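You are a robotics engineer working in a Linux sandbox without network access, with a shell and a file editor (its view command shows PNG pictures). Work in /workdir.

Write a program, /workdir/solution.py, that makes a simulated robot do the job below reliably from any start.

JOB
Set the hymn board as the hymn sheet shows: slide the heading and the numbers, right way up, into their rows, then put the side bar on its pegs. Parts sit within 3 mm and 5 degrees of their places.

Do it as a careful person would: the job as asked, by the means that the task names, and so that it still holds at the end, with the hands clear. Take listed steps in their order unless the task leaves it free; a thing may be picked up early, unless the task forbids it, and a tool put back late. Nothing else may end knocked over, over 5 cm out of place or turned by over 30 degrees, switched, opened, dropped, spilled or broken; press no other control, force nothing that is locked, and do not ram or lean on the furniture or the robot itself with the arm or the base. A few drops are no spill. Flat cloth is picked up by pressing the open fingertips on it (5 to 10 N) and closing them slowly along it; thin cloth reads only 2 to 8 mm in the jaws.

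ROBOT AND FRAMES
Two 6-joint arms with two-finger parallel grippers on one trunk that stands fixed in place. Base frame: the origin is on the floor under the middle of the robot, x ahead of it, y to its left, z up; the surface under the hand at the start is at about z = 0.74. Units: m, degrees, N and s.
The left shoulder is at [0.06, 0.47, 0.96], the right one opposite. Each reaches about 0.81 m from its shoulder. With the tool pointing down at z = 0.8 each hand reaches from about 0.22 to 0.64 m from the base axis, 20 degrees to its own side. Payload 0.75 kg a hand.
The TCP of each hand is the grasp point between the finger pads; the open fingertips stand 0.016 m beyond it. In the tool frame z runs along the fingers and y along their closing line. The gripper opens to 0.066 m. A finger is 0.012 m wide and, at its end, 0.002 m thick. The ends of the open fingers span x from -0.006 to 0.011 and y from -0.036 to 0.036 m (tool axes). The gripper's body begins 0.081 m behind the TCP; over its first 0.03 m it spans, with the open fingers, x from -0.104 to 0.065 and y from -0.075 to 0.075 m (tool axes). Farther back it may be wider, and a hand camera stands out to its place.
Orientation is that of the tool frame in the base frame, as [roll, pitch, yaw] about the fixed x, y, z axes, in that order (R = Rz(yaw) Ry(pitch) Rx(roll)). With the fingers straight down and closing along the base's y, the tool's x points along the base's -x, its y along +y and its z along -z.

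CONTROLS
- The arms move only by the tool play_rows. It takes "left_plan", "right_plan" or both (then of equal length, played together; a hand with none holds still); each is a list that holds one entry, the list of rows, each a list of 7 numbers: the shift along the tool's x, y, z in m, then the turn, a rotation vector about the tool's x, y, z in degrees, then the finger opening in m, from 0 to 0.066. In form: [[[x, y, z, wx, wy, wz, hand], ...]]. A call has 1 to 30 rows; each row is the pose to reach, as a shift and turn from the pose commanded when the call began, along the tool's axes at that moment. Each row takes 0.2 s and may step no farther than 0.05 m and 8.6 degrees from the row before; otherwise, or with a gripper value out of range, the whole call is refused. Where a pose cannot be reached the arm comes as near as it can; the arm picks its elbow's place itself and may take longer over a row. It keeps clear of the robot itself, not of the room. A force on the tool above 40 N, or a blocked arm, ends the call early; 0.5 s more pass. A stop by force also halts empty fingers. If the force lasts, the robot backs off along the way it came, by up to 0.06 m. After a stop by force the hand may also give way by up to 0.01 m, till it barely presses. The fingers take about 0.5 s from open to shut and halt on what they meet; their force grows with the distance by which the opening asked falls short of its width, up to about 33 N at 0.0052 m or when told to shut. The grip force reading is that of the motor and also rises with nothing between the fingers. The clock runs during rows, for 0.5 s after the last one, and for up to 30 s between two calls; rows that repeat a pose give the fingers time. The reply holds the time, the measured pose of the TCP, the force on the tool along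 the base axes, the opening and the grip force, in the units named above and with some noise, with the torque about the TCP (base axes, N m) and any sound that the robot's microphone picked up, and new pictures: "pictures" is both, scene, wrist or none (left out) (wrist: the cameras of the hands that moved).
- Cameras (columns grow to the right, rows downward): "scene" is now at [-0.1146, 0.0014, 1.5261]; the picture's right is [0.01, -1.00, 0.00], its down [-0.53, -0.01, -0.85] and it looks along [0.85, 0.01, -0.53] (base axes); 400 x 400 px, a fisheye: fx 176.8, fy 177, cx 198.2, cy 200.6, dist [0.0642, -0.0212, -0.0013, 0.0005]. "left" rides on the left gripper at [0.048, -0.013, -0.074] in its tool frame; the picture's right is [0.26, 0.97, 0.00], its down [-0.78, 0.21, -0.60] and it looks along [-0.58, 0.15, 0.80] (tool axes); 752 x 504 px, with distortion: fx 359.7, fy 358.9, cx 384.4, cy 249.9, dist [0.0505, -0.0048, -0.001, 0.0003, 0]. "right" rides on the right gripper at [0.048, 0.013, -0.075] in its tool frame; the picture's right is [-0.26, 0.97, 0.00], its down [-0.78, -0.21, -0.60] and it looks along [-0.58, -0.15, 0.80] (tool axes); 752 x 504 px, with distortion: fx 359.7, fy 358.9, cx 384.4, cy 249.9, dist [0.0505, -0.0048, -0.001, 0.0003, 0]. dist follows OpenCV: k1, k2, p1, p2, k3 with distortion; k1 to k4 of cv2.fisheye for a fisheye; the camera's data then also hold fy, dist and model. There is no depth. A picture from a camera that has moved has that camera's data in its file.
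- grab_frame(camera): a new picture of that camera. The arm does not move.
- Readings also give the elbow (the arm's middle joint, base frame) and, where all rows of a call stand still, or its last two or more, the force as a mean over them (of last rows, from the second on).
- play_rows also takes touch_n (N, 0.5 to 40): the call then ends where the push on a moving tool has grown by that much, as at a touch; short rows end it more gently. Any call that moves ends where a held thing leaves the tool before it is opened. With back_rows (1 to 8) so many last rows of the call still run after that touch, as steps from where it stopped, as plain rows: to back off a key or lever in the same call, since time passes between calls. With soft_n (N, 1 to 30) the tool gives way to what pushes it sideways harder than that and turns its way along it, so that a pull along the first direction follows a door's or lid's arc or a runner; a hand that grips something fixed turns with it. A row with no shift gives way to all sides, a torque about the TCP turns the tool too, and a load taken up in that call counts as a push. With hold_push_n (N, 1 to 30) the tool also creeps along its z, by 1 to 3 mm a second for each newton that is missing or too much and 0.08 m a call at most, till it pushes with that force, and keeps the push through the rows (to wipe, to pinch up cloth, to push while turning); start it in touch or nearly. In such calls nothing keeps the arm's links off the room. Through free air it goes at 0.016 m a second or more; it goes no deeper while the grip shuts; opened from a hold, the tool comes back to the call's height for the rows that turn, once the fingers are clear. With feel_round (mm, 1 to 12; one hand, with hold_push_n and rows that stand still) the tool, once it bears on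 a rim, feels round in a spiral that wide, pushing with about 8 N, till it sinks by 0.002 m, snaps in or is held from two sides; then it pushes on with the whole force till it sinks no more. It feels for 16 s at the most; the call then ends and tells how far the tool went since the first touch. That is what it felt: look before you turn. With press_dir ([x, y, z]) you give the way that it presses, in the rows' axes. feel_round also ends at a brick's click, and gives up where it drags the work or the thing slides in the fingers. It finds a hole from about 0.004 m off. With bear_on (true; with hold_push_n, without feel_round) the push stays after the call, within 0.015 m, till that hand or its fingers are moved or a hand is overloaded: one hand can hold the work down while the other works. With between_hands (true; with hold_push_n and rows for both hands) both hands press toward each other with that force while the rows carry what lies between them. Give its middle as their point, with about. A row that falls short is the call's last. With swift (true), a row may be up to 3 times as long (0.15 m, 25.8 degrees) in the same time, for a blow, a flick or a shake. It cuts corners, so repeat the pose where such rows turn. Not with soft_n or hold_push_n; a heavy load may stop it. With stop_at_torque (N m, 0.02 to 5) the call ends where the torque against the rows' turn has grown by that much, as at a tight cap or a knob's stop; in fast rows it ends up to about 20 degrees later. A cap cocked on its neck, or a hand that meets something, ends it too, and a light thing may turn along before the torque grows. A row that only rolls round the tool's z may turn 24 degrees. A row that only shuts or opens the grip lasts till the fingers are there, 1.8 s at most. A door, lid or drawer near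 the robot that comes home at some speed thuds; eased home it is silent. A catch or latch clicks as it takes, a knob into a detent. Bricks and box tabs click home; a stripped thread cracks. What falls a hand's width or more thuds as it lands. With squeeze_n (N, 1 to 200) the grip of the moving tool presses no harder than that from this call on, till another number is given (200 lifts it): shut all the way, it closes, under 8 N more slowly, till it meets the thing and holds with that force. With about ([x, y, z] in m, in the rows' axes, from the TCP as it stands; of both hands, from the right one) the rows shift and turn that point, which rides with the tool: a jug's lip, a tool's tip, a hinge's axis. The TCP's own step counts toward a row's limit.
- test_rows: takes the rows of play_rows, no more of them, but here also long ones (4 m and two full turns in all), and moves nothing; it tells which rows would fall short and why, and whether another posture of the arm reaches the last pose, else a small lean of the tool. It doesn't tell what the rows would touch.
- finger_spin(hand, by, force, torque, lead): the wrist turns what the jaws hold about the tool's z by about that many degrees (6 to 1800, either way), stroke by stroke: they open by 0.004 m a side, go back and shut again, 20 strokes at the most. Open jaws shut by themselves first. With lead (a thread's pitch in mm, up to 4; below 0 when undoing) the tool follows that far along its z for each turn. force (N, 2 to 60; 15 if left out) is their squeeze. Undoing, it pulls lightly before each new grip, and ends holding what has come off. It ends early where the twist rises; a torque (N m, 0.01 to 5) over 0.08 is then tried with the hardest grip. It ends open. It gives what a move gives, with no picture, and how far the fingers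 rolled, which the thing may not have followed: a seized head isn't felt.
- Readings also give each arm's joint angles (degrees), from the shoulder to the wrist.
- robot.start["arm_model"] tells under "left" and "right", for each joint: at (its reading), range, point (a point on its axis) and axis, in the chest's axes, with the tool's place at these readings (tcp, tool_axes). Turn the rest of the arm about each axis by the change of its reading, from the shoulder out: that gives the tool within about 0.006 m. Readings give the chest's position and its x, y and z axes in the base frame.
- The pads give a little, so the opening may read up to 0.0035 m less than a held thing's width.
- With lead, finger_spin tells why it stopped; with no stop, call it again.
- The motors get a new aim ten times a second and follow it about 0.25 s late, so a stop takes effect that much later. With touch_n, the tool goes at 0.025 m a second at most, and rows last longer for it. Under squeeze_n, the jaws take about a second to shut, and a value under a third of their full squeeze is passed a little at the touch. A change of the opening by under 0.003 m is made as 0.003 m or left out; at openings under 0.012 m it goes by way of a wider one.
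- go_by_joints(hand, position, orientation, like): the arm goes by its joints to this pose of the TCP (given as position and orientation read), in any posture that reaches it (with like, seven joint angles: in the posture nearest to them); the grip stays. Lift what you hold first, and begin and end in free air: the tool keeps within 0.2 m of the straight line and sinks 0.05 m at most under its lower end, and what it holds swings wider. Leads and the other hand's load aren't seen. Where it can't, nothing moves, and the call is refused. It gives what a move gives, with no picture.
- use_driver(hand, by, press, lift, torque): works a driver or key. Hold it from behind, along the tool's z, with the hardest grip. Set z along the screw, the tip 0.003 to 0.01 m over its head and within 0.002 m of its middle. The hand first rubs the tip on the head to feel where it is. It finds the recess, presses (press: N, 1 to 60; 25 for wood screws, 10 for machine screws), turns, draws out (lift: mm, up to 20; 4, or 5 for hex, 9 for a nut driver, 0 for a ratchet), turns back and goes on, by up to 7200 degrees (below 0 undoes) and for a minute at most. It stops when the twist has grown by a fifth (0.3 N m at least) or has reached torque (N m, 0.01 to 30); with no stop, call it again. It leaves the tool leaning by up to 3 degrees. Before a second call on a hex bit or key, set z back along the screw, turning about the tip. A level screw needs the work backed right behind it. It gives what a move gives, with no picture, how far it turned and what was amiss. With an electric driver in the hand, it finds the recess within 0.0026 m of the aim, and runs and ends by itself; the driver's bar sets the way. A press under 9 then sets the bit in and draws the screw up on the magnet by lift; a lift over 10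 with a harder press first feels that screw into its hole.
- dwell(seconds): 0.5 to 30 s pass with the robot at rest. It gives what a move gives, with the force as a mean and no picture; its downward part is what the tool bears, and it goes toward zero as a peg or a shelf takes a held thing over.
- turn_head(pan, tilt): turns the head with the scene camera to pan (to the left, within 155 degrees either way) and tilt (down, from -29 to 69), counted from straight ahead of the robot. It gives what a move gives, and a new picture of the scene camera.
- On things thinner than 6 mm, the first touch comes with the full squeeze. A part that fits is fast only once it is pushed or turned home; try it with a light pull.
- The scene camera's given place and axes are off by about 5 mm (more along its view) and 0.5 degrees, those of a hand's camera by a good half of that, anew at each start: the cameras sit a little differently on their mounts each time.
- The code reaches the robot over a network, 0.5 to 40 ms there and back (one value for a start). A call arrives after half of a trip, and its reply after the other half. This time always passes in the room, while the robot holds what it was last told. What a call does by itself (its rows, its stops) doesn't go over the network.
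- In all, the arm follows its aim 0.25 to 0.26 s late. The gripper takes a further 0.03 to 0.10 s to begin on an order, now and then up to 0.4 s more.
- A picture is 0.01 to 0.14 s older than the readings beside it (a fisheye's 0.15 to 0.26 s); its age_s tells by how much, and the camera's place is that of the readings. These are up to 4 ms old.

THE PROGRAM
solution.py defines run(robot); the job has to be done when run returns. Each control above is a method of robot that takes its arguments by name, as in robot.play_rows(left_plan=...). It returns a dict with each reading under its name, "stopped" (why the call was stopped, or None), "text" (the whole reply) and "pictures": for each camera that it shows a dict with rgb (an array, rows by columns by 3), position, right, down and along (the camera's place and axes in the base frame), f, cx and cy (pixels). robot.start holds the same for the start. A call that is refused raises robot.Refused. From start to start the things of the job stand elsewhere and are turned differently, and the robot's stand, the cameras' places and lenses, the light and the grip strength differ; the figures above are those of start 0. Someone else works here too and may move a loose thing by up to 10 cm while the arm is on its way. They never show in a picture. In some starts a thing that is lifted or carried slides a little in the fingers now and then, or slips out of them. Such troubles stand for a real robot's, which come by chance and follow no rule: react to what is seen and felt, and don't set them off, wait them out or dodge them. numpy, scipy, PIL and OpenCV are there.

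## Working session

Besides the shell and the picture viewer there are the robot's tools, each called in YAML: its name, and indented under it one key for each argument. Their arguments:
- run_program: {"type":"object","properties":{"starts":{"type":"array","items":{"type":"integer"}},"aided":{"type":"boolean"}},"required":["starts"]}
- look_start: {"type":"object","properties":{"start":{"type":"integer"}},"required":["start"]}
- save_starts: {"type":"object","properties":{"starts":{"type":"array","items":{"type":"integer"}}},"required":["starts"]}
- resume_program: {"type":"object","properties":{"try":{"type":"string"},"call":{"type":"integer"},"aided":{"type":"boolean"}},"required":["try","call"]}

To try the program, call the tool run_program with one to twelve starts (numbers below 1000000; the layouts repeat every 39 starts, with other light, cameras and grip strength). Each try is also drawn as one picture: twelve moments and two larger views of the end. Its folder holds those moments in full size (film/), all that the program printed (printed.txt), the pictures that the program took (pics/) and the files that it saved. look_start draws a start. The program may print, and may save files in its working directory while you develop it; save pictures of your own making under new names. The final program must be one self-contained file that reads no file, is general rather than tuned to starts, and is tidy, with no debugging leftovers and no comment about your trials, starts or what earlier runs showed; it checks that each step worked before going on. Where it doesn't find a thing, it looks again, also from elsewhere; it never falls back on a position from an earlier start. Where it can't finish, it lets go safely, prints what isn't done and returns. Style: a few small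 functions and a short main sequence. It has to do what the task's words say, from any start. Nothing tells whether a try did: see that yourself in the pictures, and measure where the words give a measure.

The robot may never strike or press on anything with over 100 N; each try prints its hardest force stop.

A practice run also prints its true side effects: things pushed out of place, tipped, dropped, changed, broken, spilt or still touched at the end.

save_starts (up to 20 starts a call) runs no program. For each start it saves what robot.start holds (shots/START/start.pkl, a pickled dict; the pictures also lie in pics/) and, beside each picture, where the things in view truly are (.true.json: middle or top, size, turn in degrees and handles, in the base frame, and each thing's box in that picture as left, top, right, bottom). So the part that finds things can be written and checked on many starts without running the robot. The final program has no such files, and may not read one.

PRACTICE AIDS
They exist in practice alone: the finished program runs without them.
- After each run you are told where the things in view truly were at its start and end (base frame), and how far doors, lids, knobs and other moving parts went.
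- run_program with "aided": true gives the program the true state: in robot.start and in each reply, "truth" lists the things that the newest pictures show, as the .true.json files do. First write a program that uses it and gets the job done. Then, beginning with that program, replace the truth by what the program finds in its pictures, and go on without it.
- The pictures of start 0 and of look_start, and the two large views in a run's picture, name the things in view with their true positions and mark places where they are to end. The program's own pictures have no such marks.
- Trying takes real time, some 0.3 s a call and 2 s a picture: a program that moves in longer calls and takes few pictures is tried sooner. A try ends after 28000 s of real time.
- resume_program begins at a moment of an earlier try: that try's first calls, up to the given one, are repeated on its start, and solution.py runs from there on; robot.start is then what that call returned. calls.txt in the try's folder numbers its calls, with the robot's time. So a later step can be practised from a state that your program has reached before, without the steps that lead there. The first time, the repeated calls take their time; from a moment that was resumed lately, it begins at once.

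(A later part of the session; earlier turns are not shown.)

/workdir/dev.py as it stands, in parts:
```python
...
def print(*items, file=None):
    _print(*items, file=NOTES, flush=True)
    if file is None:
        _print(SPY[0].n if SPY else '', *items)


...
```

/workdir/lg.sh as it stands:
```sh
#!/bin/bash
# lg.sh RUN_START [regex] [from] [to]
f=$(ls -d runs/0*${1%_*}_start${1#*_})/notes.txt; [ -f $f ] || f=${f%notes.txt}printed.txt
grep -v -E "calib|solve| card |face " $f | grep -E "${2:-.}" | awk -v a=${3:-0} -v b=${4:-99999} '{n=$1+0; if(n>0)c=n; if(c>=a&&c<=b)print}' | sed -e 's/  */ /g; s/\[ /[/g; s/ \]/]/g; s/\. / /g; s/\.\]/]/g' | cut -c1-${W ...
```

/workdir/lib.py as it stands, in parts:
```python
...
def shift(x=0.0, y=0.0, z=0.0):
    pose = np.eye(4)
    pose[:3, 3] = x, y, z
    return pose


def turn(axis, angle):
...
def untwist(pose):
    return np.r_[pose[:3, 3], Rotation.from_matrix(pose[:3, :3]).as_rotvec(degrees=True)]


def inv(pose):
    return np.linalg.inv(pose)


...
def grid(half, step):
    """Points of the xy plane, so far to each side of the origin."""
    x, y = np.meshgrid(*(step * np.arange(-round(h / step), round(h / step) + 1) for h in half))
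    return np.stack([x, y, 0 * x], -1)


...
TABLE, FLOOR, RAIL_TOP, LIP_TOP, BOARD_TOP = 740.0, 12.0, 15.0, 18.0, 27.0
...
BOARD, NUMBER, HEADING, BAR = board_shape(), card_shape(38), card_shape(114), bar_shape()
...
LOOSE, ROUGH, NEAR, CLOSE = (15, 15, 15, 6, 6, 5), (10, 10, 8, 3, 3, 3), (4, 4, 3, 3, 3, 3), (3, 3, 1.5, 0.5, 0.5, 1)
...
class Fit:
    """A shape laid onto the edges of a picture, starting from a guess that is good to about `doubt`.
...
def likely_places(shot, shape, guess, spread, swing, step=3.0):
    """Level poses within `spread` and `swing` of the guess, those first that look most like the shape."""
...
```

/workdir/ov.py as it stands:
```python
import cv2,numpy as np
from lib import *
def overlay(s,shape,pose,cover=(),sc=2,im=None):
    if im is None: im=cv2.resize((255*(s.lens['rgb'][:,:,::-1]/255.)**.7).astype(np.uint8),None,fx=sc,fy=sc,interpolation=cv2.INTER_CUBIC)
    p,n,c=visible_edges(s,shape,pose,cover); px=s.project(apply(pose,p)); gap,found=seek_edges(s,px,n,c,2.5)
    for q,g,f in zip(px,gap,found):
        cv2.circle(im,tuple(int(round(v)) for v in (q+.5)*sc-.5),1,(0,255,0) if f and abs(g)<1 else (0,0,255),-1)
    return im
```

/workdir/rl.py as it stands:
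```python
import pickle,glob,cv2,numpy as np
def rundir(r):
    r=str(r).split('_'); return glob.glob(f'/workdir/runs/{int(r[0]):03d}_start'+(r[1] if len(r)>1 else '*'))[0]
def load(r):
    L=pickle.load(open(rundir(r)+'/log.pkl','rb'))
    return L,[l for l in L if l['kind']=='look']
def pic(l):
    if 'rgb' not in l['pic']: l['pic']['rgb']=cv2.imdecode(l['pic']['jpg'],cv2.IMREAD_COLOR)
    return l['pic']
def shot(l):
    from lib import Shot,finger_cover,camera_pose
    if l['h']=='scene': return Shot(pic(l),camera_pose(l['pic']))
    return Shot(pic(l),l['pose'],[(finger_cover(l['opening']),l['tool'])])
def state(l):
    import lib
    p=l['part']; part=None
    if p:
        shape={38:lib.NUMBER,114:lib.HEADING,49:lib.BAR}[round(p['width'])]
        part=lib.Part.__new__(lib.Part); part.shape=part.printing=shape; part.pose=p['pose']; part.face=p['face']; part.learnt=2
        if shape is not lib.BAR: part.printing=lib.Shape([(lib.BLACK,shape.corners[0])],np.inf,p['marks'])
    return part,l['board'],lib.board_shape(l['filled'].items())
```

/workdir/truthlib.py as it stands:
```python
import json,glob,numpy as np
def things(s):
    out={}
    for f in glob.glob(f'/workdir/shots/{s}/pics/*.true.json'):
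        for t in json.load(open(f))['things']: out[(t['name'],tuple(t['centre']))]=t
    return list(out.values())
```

View /workdir/v/a.png

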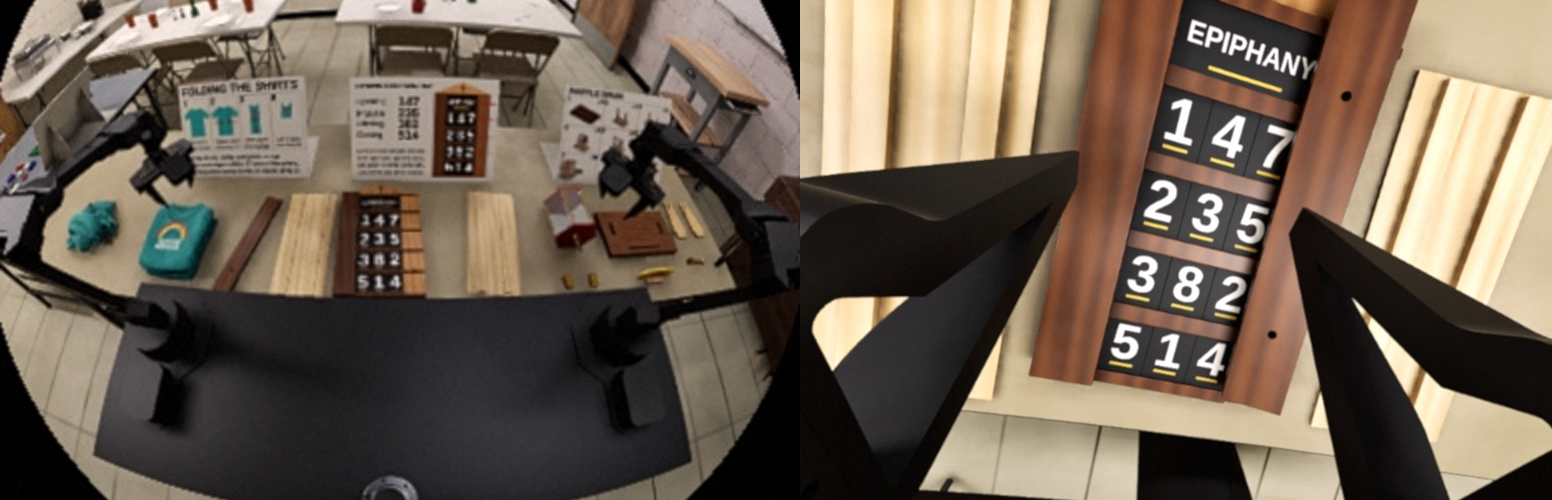

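```bash
cd /workdir && cat > t22.py <<'EOF'
from lib import *
from rl import *
from truthlib import things
import pickle
np.set_printoptions(suppress=True,precision=1,linewidth=200)
def P(t): return shift(t['centre'][0]*1000,t['centre'][1]*1000,t['foot_top_z'][0]*1000)@turn('z',t['yaw'])
def rank(sh,s):
    T=P([t for t in things(s) if t['name']=='side bar'][0])
    c=[(v,p) for v,p in likely_places(sh,BAR,shift(480,0,TABLE),650,90)]
    c=[(v,p) for v,p in c if 250<p[0,3]<740]
    k=[i for i,(v,p) in enumerate(c) if (np.abs(inv(T)@p)[:2,3]<(30,100)).all()]
    return (k[0],round(float(c[k[0]][0]),2)) if k else None,len(c),round(float(c[0][0]),2) if c else None
for r in ('31_1','31_3','31_6','31_7','25_2','25_4','22_0','20_13'):
    L,Pp=load(r); sc=[l for l in Pp if l['h']=='scene']
    print(r,rank(shot(sc[0]),int(r.split('_')[1])))
L,Pp=load('31_7')
for l in L:
    if l['kind']=='call' and 517<=l['n']<=524:
        r=l['r']; print(l['n'],l['name'],len(l['args'].get('left_plan',[[]])[0]),r.get('left_position'),r.get('left_orientation'),r.get('left_joint angles'),r.get('left_contact_force'),r['stopped'],r['text'][:0])
EOF
python3 t22.py; W=170 ./lg.sh 31_7 . 0 510 | grep -E -B7 "trying" | cut -c1-150;  W=170 ./lg.sh 31_3 . 0 510 | grep -E -B9 "trying" | cut -c1-150
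```

```text
31_1 ((0, 0.81), 13, 0.81)
31_3 ((1, 0.63), 7, 0.69)
31_6 ((0, 0.76), 11, 0.76)
31_7 ((0, 0.75), 13, 0.75)
25_2 ((0, 0.76), 15, 0.76)
25_4 ((0, 0.85), 11, 0.85)
22_0 ((0, 0.77), 16, 0.77)
20_13 ((0, 0.9), 25, 0.9)
517 grab_frame 0 None None None None None 
518 play_rows 20 [0.4534, 0.0152, 0.8173] [-179.8, -0.7, -178.8] [48.9, 70.4, 0.0, 17.2, 0.7, 92.7, 50.1] [1.5, -1.9, -0.6] None 
519 go_by_joints 0 [0.4535, 0.0152, 0.8162] [-179.9, -0.8, -178.8] [48.9, 71.0, 0.0, 16.3, 0.7, 93.2, 50.1] [2.9, -4.3, -2.2] None 
520 play_rows 4 [0.455, 0.0128, 0.8312] [-178.8, -0.2, -178.9] [48.8, 70.3, 0.0, 14.7, 1.0, 94.2, 50.0] [-2.6, 1.0, -2.7] None 
521 go_by_joints 0 [0.454, 0.0143, 0.8226] [-179.3, -0.7, -178.8] [48.8, 70.9, 0.0, 15.1, 1.0, 93.9, 50.0] [4.4, -5.3, -4.8] None 
522 play_rows 4 [0.4534, 0.0148, 0.8199] [-179.5, -0.8, -178.8] [48.8, 70.7, 0.0, 16.1, 1.0, 93.4, 50.0] [6.9, -7.4, -5.2] None 
523 play_rows 20 [0.475, 0.4593, 0.7903] [-177.6, 1.2, 176.6] [0.3, 28.1, 0.0, 105.4, 3.4, 45.5, -5.6] [1.8, 0.1, 1.2] None 
524 play_rows 10 [0.4749, 0.4581, 0.7644] [-177.7, 1.2, 177.2] [0.5, 31.6, 0.0, 105.7, 3.5, 41.7, -5.0] [1.3, 0.0, 3.3] None 
95/25 down [2.2 -0.5 3.4 0.3 -0.4 0] [9.1 -8.3 -3]
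96/26 board 0.63 26 [386 119.7 740.2 -0.1 -0.2 -86.1] [0.52 -0.26 -0.32 -0.11 0.02 -0.14]
96/26 part 0.68 0.88 750 [106.1 100.9 13 0.6 -1.7 -0.1] [-0.15 0.56 -1.4 0.3 -1.32 -0.07] [1.03 0.27 0.74 0.59 0.78 -0.24]
96/26 miss [2.12 0.15 0.92]
100/27 board 0.77 113 [385.3 121.3 740.4 0.1 -0.3 -85.7] [-1.08 -0.79 -0.08 0.1 -0.04 0.32]
100/27 part 0.75 0.88 749 [108.1 100.8 10.9 -0.5 1 -0.4] [1.94 -0.11 -2.23 -1.18 2.66 -0.33] [-0.04 0.13 -0.07 0.06 -0.03 0.07]
100/27 push 1.04 left [90 -31 -0] 62 94.00
trying again: the left arm did not get where it was sent
156/44 board 0.43 71 [391.6 32.5 742.2 -0.2 -0.4 -87.5] [-2.86 -4.59 0.03 -0.29 -0.3 -0.46]
156/44 part 0.85 0.95 205 [81.6 43.9 27.2 0.1 0.6 0.4] [0.05 0.09 0.04 0.07 -0.11 0.06] [-0.09 0.02 0.38 1.32 0.01 0.21]
159/44 aim True [0.4 0 -0.1 0.3 -0.1 0.1]
160/44 down [2.2 0.7 4.5 0.3 -0.5 0.2] [-3 3.8 5.2]
161/45 board 0.62 106 [388 31.4 738.7 -0.4 0.3 -87.6] [0.88 -3.65 -3.59 -0.18 0.7 -0.08]
161/45 part 0.71 0.96 208 [82.2 44.4 19.7 14 -1.4 -0.1] [0.2 0.25 -0 13.5 -0.19 -0.29] [-0.31 1.12 1.58 -0.8 1.02 -0.34]
161/45 miss [1.24 4.64 9.22]
164/46 board 0.67 119 [388.1 30.7 738.9 -0.6 0.3 -87.6] [0.75 0.09 0.24 -0.24 0.01 -0.03]
164/46 part 0.68 0.98 211 [76.9 37.8 20 11.7 -0.2 -0] [0.3 0.07 -0.04 4.52 -0.05 0.04] [-0.15 0.34 0.72 0.65 0.15 0.12]
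trying again: the part has turned between the fingers
```

```bash
cd /workdir && for s in 1 3 7; do echo == $s; W=140 ./lg.sh 31_$s | awk '/carry 114/{p=1} p{print} /SET 100/{exit}' | grep -v -E " board |find" | head -44; done
```

```text
== 1
75/20 carry 114.00 1.30 right [-0 -4 -0] [42.08 0] [104 100.8 11 0 0 0]
78/21 part 0.99 0.94 796 [280.5 101.1 11.7 0.2 0.3 -20.8] [0.23 0.53 -0.56 1.19 0.31 -0.16] [-0.19 -0.05 -0.41 -0.1 0.05 0.06]
80/21 at True [0.4 -0.2 -0 0.2 -0.3 -0.1]
81/21 shut 51.20 [-0.3 -0.5 0 0.2 -0.2 -0.1]
83/22 part 0.87 0.97 827 [280 100 46.3 -0.2 0.6 -21.5] [-0.64 -0.28 0.92 -0.1 0.4 -0.81] [0.12 -0.01 0.13 0.16 -0.15 -0.03]
trying again: the right arm was stopped: stopped in row 5 (right hand): the held thing left the tool; the commanded pose is now the measured
86/22 trouble
95/24 twins 0.98 [489.9 -231.4 752.4 3.1 0.6 -102.3]
95/24 carry 114.00 1.33 right [-0 -4 -0] [42.08 0] [104 100.8 11 0 0 0]
97/25 part 0.97 0.98 837 [281.6 97.2 11.2 -0 0.8 -20.5] [0.06 0.64 0.85 -3.06 -0.18 -0.01] [0.16 -0.03 0.24 0.02 -0.16 -0.02]
101/25 at True [-0.8 -0.1 -0.4 0.1 -0.2 -0.1]
102/25 shut 51.20 [-1.1 -0.3 -0.4 0.1 -0.1 -0]
104/26 part 0.86 0.98 829 [282.5 97.3 45.4 -0.2 0.6 -21.1] [-0.17 -0.45 -0.04 -0.1 0.04 -0.4] [0.15 -0.01 0.15 0.15 -0.15 -0.02]
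106/27 part 0.76 0.97 827 [125.5 98.1 36.5 0.1 -8.2 -0.2] [-0.16 0.5 0.11 0.13 0.04 -0.04] [0.16 -0.03 0.22 0.18 -0.15 -0.02]
108/27 aim True [0.9 0 0.1 -0.1 0.1 -0.2]
109/27 down [-2.3 0.5 3 0.2 0.3 0.4] [-2.9 -1.3 2.2]
110/27 down [0.4 -0.1 1.4 0 0.3 -0.1] [-10.6 -10 1.9]
111/28 part 0.74 0.96 820 [103.8 101.1 11.6 0.5 -0.6 0.1] [-0.6 0.41 -0.8 0.52 -0.92 0.15] [0.14 0.07 0.13 0.1 -0.1 -0.05]
111/28 miss [0.24 0.26 0.2]
115/29 part 0.88 0.99 839 [104.4 101.2 10.2 0.5 0.5 0] [0.68 0.09 -1.43 -0.06 1.16 -0.09] [0.2 0.02 0.35 0.06 -0.17 -0.05]
115/29 push 0.10 right [90 -26 -0] 62 94.00
117/30 part 0.77 0.98 649 [105.9 101.1 10.8 0.7 0.7 0] [1.41 -0.12 0.63 0.18 0.16 0.04] [0.14 0.11 0.38 -0.27 -0.12 0.02]
120/30 press [0.6 0.8 -1.6 0.2 0.2 -0.2] [-4.7 -5.6 5.4] 61.90
121/30 pushed [3.3 3.2 -0.8 0.3 0 -0.5] [-4.6 -8.3 3.9]
124/31 part 0.70 0.98 636 [40 100.9 11.4 1 0.3 -0.1] [-0.29 0.08 -0.64 0.96 0.3 -0.05] [-0.36 0.78 3.26 0.56 -4.21 0.49]
124/31 push 0.20 right [90 -26 -0] 23 47.00
126/32 part 0.62 0.98 546 [39.9 100.9 11.2 0.2 0.5 -0] [-0.1 -0.01 -0.2 -0.8 0.21 0.05] [0.96 1.1 4 -0.1 -3.09 -0.1]
129/32 press [0.4 0.7 -1.1 0.3 -0.1 -0] [-0.3 0.9 6.9] 24.10
130/32 pushed [7.3 6.4 -0.4 0.2 -0.5 -0.8] [-7.3 -14.1 5.9]
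133/33 part 0.84 0.98 485 [-0.8 101.1 11.5 0.4 0.5 -0.2] [1.9 0.34 -0.45 0.41 0.46 -0.16] [0.19 -0 -0.47 1.68 -0.89 -0.05]
133/33 SET 100.80 56.18
== 3
55/18 carry 114.00 1.24 right [-0 -4 -0] [42.08 0] [104 100.8 11 0 0 0]
57/19 part 0.98 0.97 818 [296 58.2 13 -0.1 0.3 -6.6] [-0.31 0.26 0.07 0.75 0.24 0.01] [0.18 -0.06 0 0.19 -0.15 -0.03]
60/19 at True [-1 1.5 0.3 0.3 0.2 0.1]
61/19 shut 51.10 [-0.9 1.2 0.2 0.2 0.2 0]
63/20 part 0.84 0.97 824 [296.8 58.1 47.3 -0.1 0.3 -6.2] [-0.02 0.31 -0.08 -0.06 0.34 0.62] [0.13 -0.07 0.14 -0 -0.12 -0.02]
65/21 part 0.73 0.97 825 [126.9 98.8 37.3 0.3 -7.7 0.1] [-0.18 -0.11 -0.36 -0 -0.07 0.01] [0.17 -0.09 0.22 0.1 -0.13 -0.05]
66/21 aim True [-0.1 -0.3 0.6 -0 -0.2 0]
67/21 down [0.3 -0.5 1.2 0.1 -0 -0.2] [0.8 1.1 3.9]
68/21 down [5 0.7 -0.2 -0.3 -0.3 0] [-11.2 -12.5 3.7]
69/22 part 0.58 0.96 814 [108.7 101.5 11.2 1.1 0.4 0.1] [-0.31 0.01 0.47 1.35 0.74 0.03] [0.18 -0.08 0.26 -0.15 -0.14 0.01]
69/22 miss [4.67 0.67 0.51]
73/23 part 0.81 0.98 829 [106.7 101.3 10.2 0.4 0.6 0.1] [-1.98 -0.23 -1 -0.68 0.17 -0] [0.2 -0.05 0.33 -0.07 -0.09 -0.03]
73/23 push 0.12 right [90 -26 -0] 62 94.00
75/24 part 0.77 0.97 579 [107.3 101.1 11 1 0.7 0.1] [0.62 -0.16 0.78 0.59 0.05 0.08] [0.11 0.02 0.12 -0.11 0.07 -0.03]
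78/24 press [-0.1 -0 -0.5 0.1 0.1 -0.4] [-6.1 -6.2 7.9] 61.60
79/24 pushed [3.1 5.1 -0 0.5 0.2 -0.7] [-7.1 -10.7 6.1]
82/25 part 0.67 0.97 640 [40.9 101.2 11.3 0.8 0.3 -0] [0.89 0.4 -0.7 0.79 0.26 -0.04] [-0.44 0.64 3.03 0.16 -3.76 0.18]
82/25 push 0.26 right [90 -26 -0] 23 47.00
84/26 part 0.62 0.96 481 [40.9 101.2 11.1 0.2 0.5 -0] [-0.04 0.03 -0.2 -0.57 0.27 0.03] [0.84 0.8 3.62 0.6 -2.98 -0.37]
87/26 press [0.8 -0 -0.4 -0 -0.3 -0.2] [-4.2 -4.9 7.6] 22.30
88/26 pushed [7.6 6.2 0.2 0.3 -0.5 -1.2] [-11.1 -15 7.6]
91/27 part 0.86 0.98 481 [-0.8 101.3 11.6 0.6 0.4 -0.2] [1.56 0.53 -0.38 0.62 0.42 -0.17] [0.18 -0.01 -0.7 1.38 -1.2 -0.01]
91/27 SET 100.80 56.19
== 7
61/17 carry 114.00 4.40 right [0 4 -0] [27.54 0] [20 -51.7 16.5 0 0 0]
64/18 part 0.90 0.94 796 [215.8 103.2 12.2 -0.1 0.6 -0.1] [0.6 0.48 0.73 0.8 0.26 0.01] [-0.05 -0.05 -0.01 0.38 -0.14 -0.03]
68/18 at True [0.3 0.3 0.3 -0.2 0.2 0.1]
69/18 shut 51.10 [0.3 0.3 0.3 -0.2 0.2 0.1]
71/19 part 0.81 0.98 832 [215.4 103.2 49.5 0.1 0.7 0.2] [0.14 0.14 0.16 -0.19 0.18 0.2] [0.02 0.01 -0.05 0.24 0.02 0.04]
73/20 part 0.67 0.98 833 [21.5 -53.3 35.9 0.2 -0.4 0.2] [0.08 -0.27 -0.12 0.09 -0 -0.05] [-0.17 0 0.13 0.1 1.04 -0.05]
75/20 aim True [1 -0.1 -1.2 -0.2 -0.1 0]
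76/20 down [0.1 0.4 1.9 -0.2 -0.1 0] [-6.7 -11.8 3.5]
77/21 part 0.76 0.98 832 [19.9 -51.5 18.3 0 0.2 0] [-0.26 -0.13 0.06 0.16 0.45 -0.04] [0.06 0 0.01 0.37 0.02 0.01]
77/21 miss [0.06 0.18 1.96]
81/22 part 0.85 0.98 833 [19.8 -51.5 18 0 0.2 0.2] [-0.16 0 -0.31 -0.01 0.04 0.14] [0.1 0 0.19 0.35 -0.03 -0.01]
81/22 carry 114.00 0.44 left [-0 -20 -0] [8.33 0] [104 100.8 11 0 0 0]
85/23 part 0.99 0.88 744 [19.8 -51.4 18.2 0.3 0.2 0] [0.02 0.07 0.21 0.33 -0.04 -0.17] [0.04 0.1 -0.05 -0.1 0.09 0.05]
87/23 at True [-0.7 0.7 0.4 -0.1 0.1 0]
88/23 shut 51.10 [-0.4 1.4 0.1 0.2 -0.1 0.1]
90/24 part 0.90 0.88 751 [19.8 -49.3 52.7 0.5 0.2 0.9] [-0.05 1.49 0.18 0.12 -0.31 0.71] [0.06 0.09 -0.24 -0.07 0.16 0.01]
92/25 part 0.83 0.89 753 [122.5 102.6 41.1 -0.6 -10.8 0] [-0.12 0.12 0.42 -0.48 0.02 -0.06] [0.06 0.12 -0.43 0.22 0.34 0.04]
93/25 aim True [-0.1 0.3 1.1 0.3 -0 -0.1]
94/25 down [-0.2 0.4 0.6 0.2 0.2 -0.1] [-9.2 7.2 2.6]
95/25 down [2.2 -0.5 3.4 0.3 -0.4 0] [9.1 -8.3 -3]
96/26 part 0.68 0.88 750 [106.1 100.9 13 0.6 -1.7 -0.1] [-0.15 0.56 -1.4 0.3 -1.32 -0.07] [1.03 0.27 0.74 0.59 0.78 -0.24]
96/26 miss [2.12 0.15 0.92]
100/27 part 0.75 0.88 749 [108.1 100.8 10.9 -0.5 1 -0.4] [1.94 -0.11 -2.23 -1.18 2.66 -0.33] [-0.04 0.13 -0.07 0.06 -0.03 0.07]
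100/27 push 1.04 left [90 -31 -0] 62 94.00
trying again: the left arm did not get where it was sent
107/27 trouble
112/29 twins 0.92 [493.7 21 751.7 1.8 1.1 -86.2]
114/30 part 0.75 0.86 714 [108.2 100.9 10.9 1.2 0.9 -0.4] [-0.99 0.56 -0.15 -0.69 -0.57 0.1] [0.74 0.32 2.12 -2.11 3.87 -0.34]
114/30 push 0.94 left [90 -31 -0] 62 94.00
116/31 part 0.80 0.91 544 [109.1 101 10.9 0.8 0.8 -0.3] [0.87 0.08 0.1 -0.34 -0.1 0.06] [0.19 0.03 -0.18 -1.12 0.74 0.09]
121/31 press [2.6 0.3 -0.2 0.3 -0.8 0.1] [3.3 -3.6 3.3] 62.10
122/31 pushed [6.6 -2.4 0.8 0.4 -0.5 -0.9] [6.1 -9.9 -2]
125/32 part 0.72 0.87 502 [40.8 101 12 0.3 -0.4 -0.4] [-2.76 0.17 -0 0.3 -0.39 -0.38] [-1.69 0.35 1.64 0.34 -4.97 0.37]
125/32 push 0.36 left [90 -26 -0] 23 47.00
127/33 part 0.70 0.87 507 [40.9 100.9 12 0 0 -0.3] [0.07 -0.08 -0.04 -0.29 0.41 0.04] [-0.52 0.98 2.9 0.01 -3.68 0.16]
130/33 press [0.8 -0.2 -0.3 0.2 -0.3 -0.2] [1 -1.2 4.6] 23.70
131/33 pushed [8 -2.6 1.1 0.3 -0.8 -0.9] [8.5 -13.4 -4.3]
134/34 part 0.81 0.88 550 [-0.4 101 12 -0.2 -0.1 -0.1] [1.45 0.24 0.03 -0.18 -0.14 -0.07] [0.08 0.04 -1.64 0.72 0.49 0.06]
134/34 SET 100.80 56.56
```

```bash
cd /workdir && cat > calls.py <<'EOF'
from rl import *
import sys
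L,P=load(sys.argv[1]); a,b=int(sys.argv[2]),int(sys.argv[3])
for l in L:
    if l['kind']=='call' and a<=l['n']<=b and l['name']!='grab_frame':
        r=l['r']; h='right' if 'right_plan' in l['args'] or l['args'].get('hand')=='right' else 'left'
        print(l['n'],l['name'][:4],h[0],len(l['args'].get(h+'_plan',[[]])[0]),[round(x*1000) for x in r[h+'_position']],r[h+'_orientation'],[round(x) for x in r[h+'_joint angles']],r[h+'_contact_force'],round(r[h+'_grip_width']*1000,1),(r['stopped'] or '')[:90])
EOF
python3 calls.py 31_7 99 108; cat > t23.py <<'EOF'
from lib import *
from rl import *
from ov import overlay
import sys
np.set_printoptions(suppress=True,precision=1,linewidth=200)
L,P=load('31_3'); l=P[44]; s=shot(l); part,board,model=state(l); cover=[(part.shape,part.pose)]
F=[]
for o in grid((10,10),5.).reshape(-1,3):
    f=Fit(s,model,board,CLOSE,14,cover,o); F.append(f); print(o[:2],round(f.share,2),f.count,untwist(inv(board)@f.pose))
b=max(F,key=lambda f:f.count*f.share)
cv2.imwrite('v/a.png',np.hstack([overlay(s,model,board,cover,1),overlay(s,model,b.pose,cover,1)]))
EOF
python3 t23.py
```

```text
99 play l 4 [485, 17, 804] [176.3, -31.8, -83.1] [39, 53, 0, 61, 33, 50, 117] [1.9, -1.3, -5.5] 66.0 
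101 play l 30 [481, 17, 826] [179.4, -33.6, -122.3] [37, 70, 0, 23, 34, 86, 92] [2.1, -2.1, 1.8] 66.0 
102 play l 30 [477, 19, 820] [178.6, -33.7, -123.2] [37, 71, 0, 23, 34, 87, 91] [5.1, -4.1, 0.9] 66.0 
103 play l 7 [478, 20, 811] [179.8, -33.6, -124.8] [37, 70, 0, 25, 34, 85, 89] [1.7, 0.0, 1.3] 66.0 
104 go_b l 0 [478, 20, 811] [179.8, -33.4, -124.9] [37, 70, 0, 25, 34, 85, 89] [4.9, -3.1, -1.4] 66.0 
105 play l 30 [458, 35, 806] [-179.2, -33.6, -139.7] [37, 71, 0, 25, 33, 92, 76] [-1.8, 2.1, 0.4] 66.0 
106 play l 22 [457, 37, 806] [-178.9, -33.5, -141.5] [37, 71, 0, 25, 33, 92, 75] [-2.3, 0.4, -0.2] 66.0 
107 go_b l 0 [457, 37, 808] [-178.9, -33.4, -141.7] [37, 71, 0, 24, 33, 93, 75] [2.4, -3.2, -1.0] 66.0 
108 play l 30 [398, 98, 918] [-174.6, -28.0, 90.9] [52, 60, 0, 24, -14, 122, -40] [7.7, -10.5, 0.4] 66.0 
[-10. -10.] 0.58 113 [-1.8 -8.2 -2.5  0.2  0.3 -0.3]
[ -5. -10.] 0.53 105 [-1.7 -8.2 -2.7  0.1  0.3 -0.4]
[  0. -10.] 0.56 109 [-1.8 -8.2 -2.5  0.2  0.3 -0.3]
[  5. -10.] 0.55 109 [-1.7 -8.2 -2.7  0.   0.3 -0.4]
[ 10. -10.] 0.55 109 [-1.7 -8.2 -2.7  0.   0.4 -0.4]
[-10.  -5.] 0.31 55 [-2.7 -3.9  0.7 -0.2 -0.1 -0.8]
[-5. -5.] 0.39 71 [-3.1 -4.   0.7 -0.3 -0.4 -0.4]
[ 0. -5.] 0.43 72 [-2.8 -4.7 -0.1 -0.3 -0.3 -0.4]
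[ 5. -5.] 0.22 39 [ 0.6 -3.7  0.9 -0.1  0.  -0.9]
[10. -5.] 0.34 57 [-2.  -4.2 -0.  -0.3  0.2 -1.1]
[-10.   0.] 0.31 50 [-2.4  1.7 -1.  -0.1 -0.1 -0.4]
[-5.  0.] 0.31 51 [-2.4  1.7 -1.1 -0.1 -0.1 -0.4]
[0. 0.] 0.31 49 [-2.4  1.7 -1.1 -0.1 -0.1 -0.4]
[5. 0.] 0.15 24 [ 0.4  1.6 -0.  -0.  -0.2  0.3]
[10.  0.] 0.3 51 [-2.4  1.7 -1.  -0.1 -0.  -0.4]
[-10.   5.] 0.32 52 [-2.4  1.7 -1.  -0.1 -0.1 -0.4]
[-5.  5.] 0.32 51 [-2.4  1.7 -1.1 -0.1 -0.1 -0.4]
[0. 5.] 0.28 49 [-2.4  1.8 -0.9 -0.2 -0.  -0.4]
[5. 5.] 0.16 28 [ 1.7  3.9  1.1 -0.  -0.2 -0.6]
[10.  5.] 0.3 48 [-2.4  1.6 -1.  -0.1 -0.  -0.4]
[-10.  10.] 0.31 50 [-2.4  1.7 -1.  -0.1 -0.1 -0.4]
[-5. 10.] 0.3 51 [-3.2  3.8  1.1 -0.1 -0.3 -0.4]
[ 0. 10.] 0.22 37 [-2.3  4.3 -0.8 -0.   0.2 -0.4]
[ 5. 10.] 0.1 16 [ 0.8  1.7 -0.4  0.  -0.1 -0. ]
[10. 10.] 0.12 19 [ 0.6  1.6 -0.5  0.  -0.2  0. ]
```

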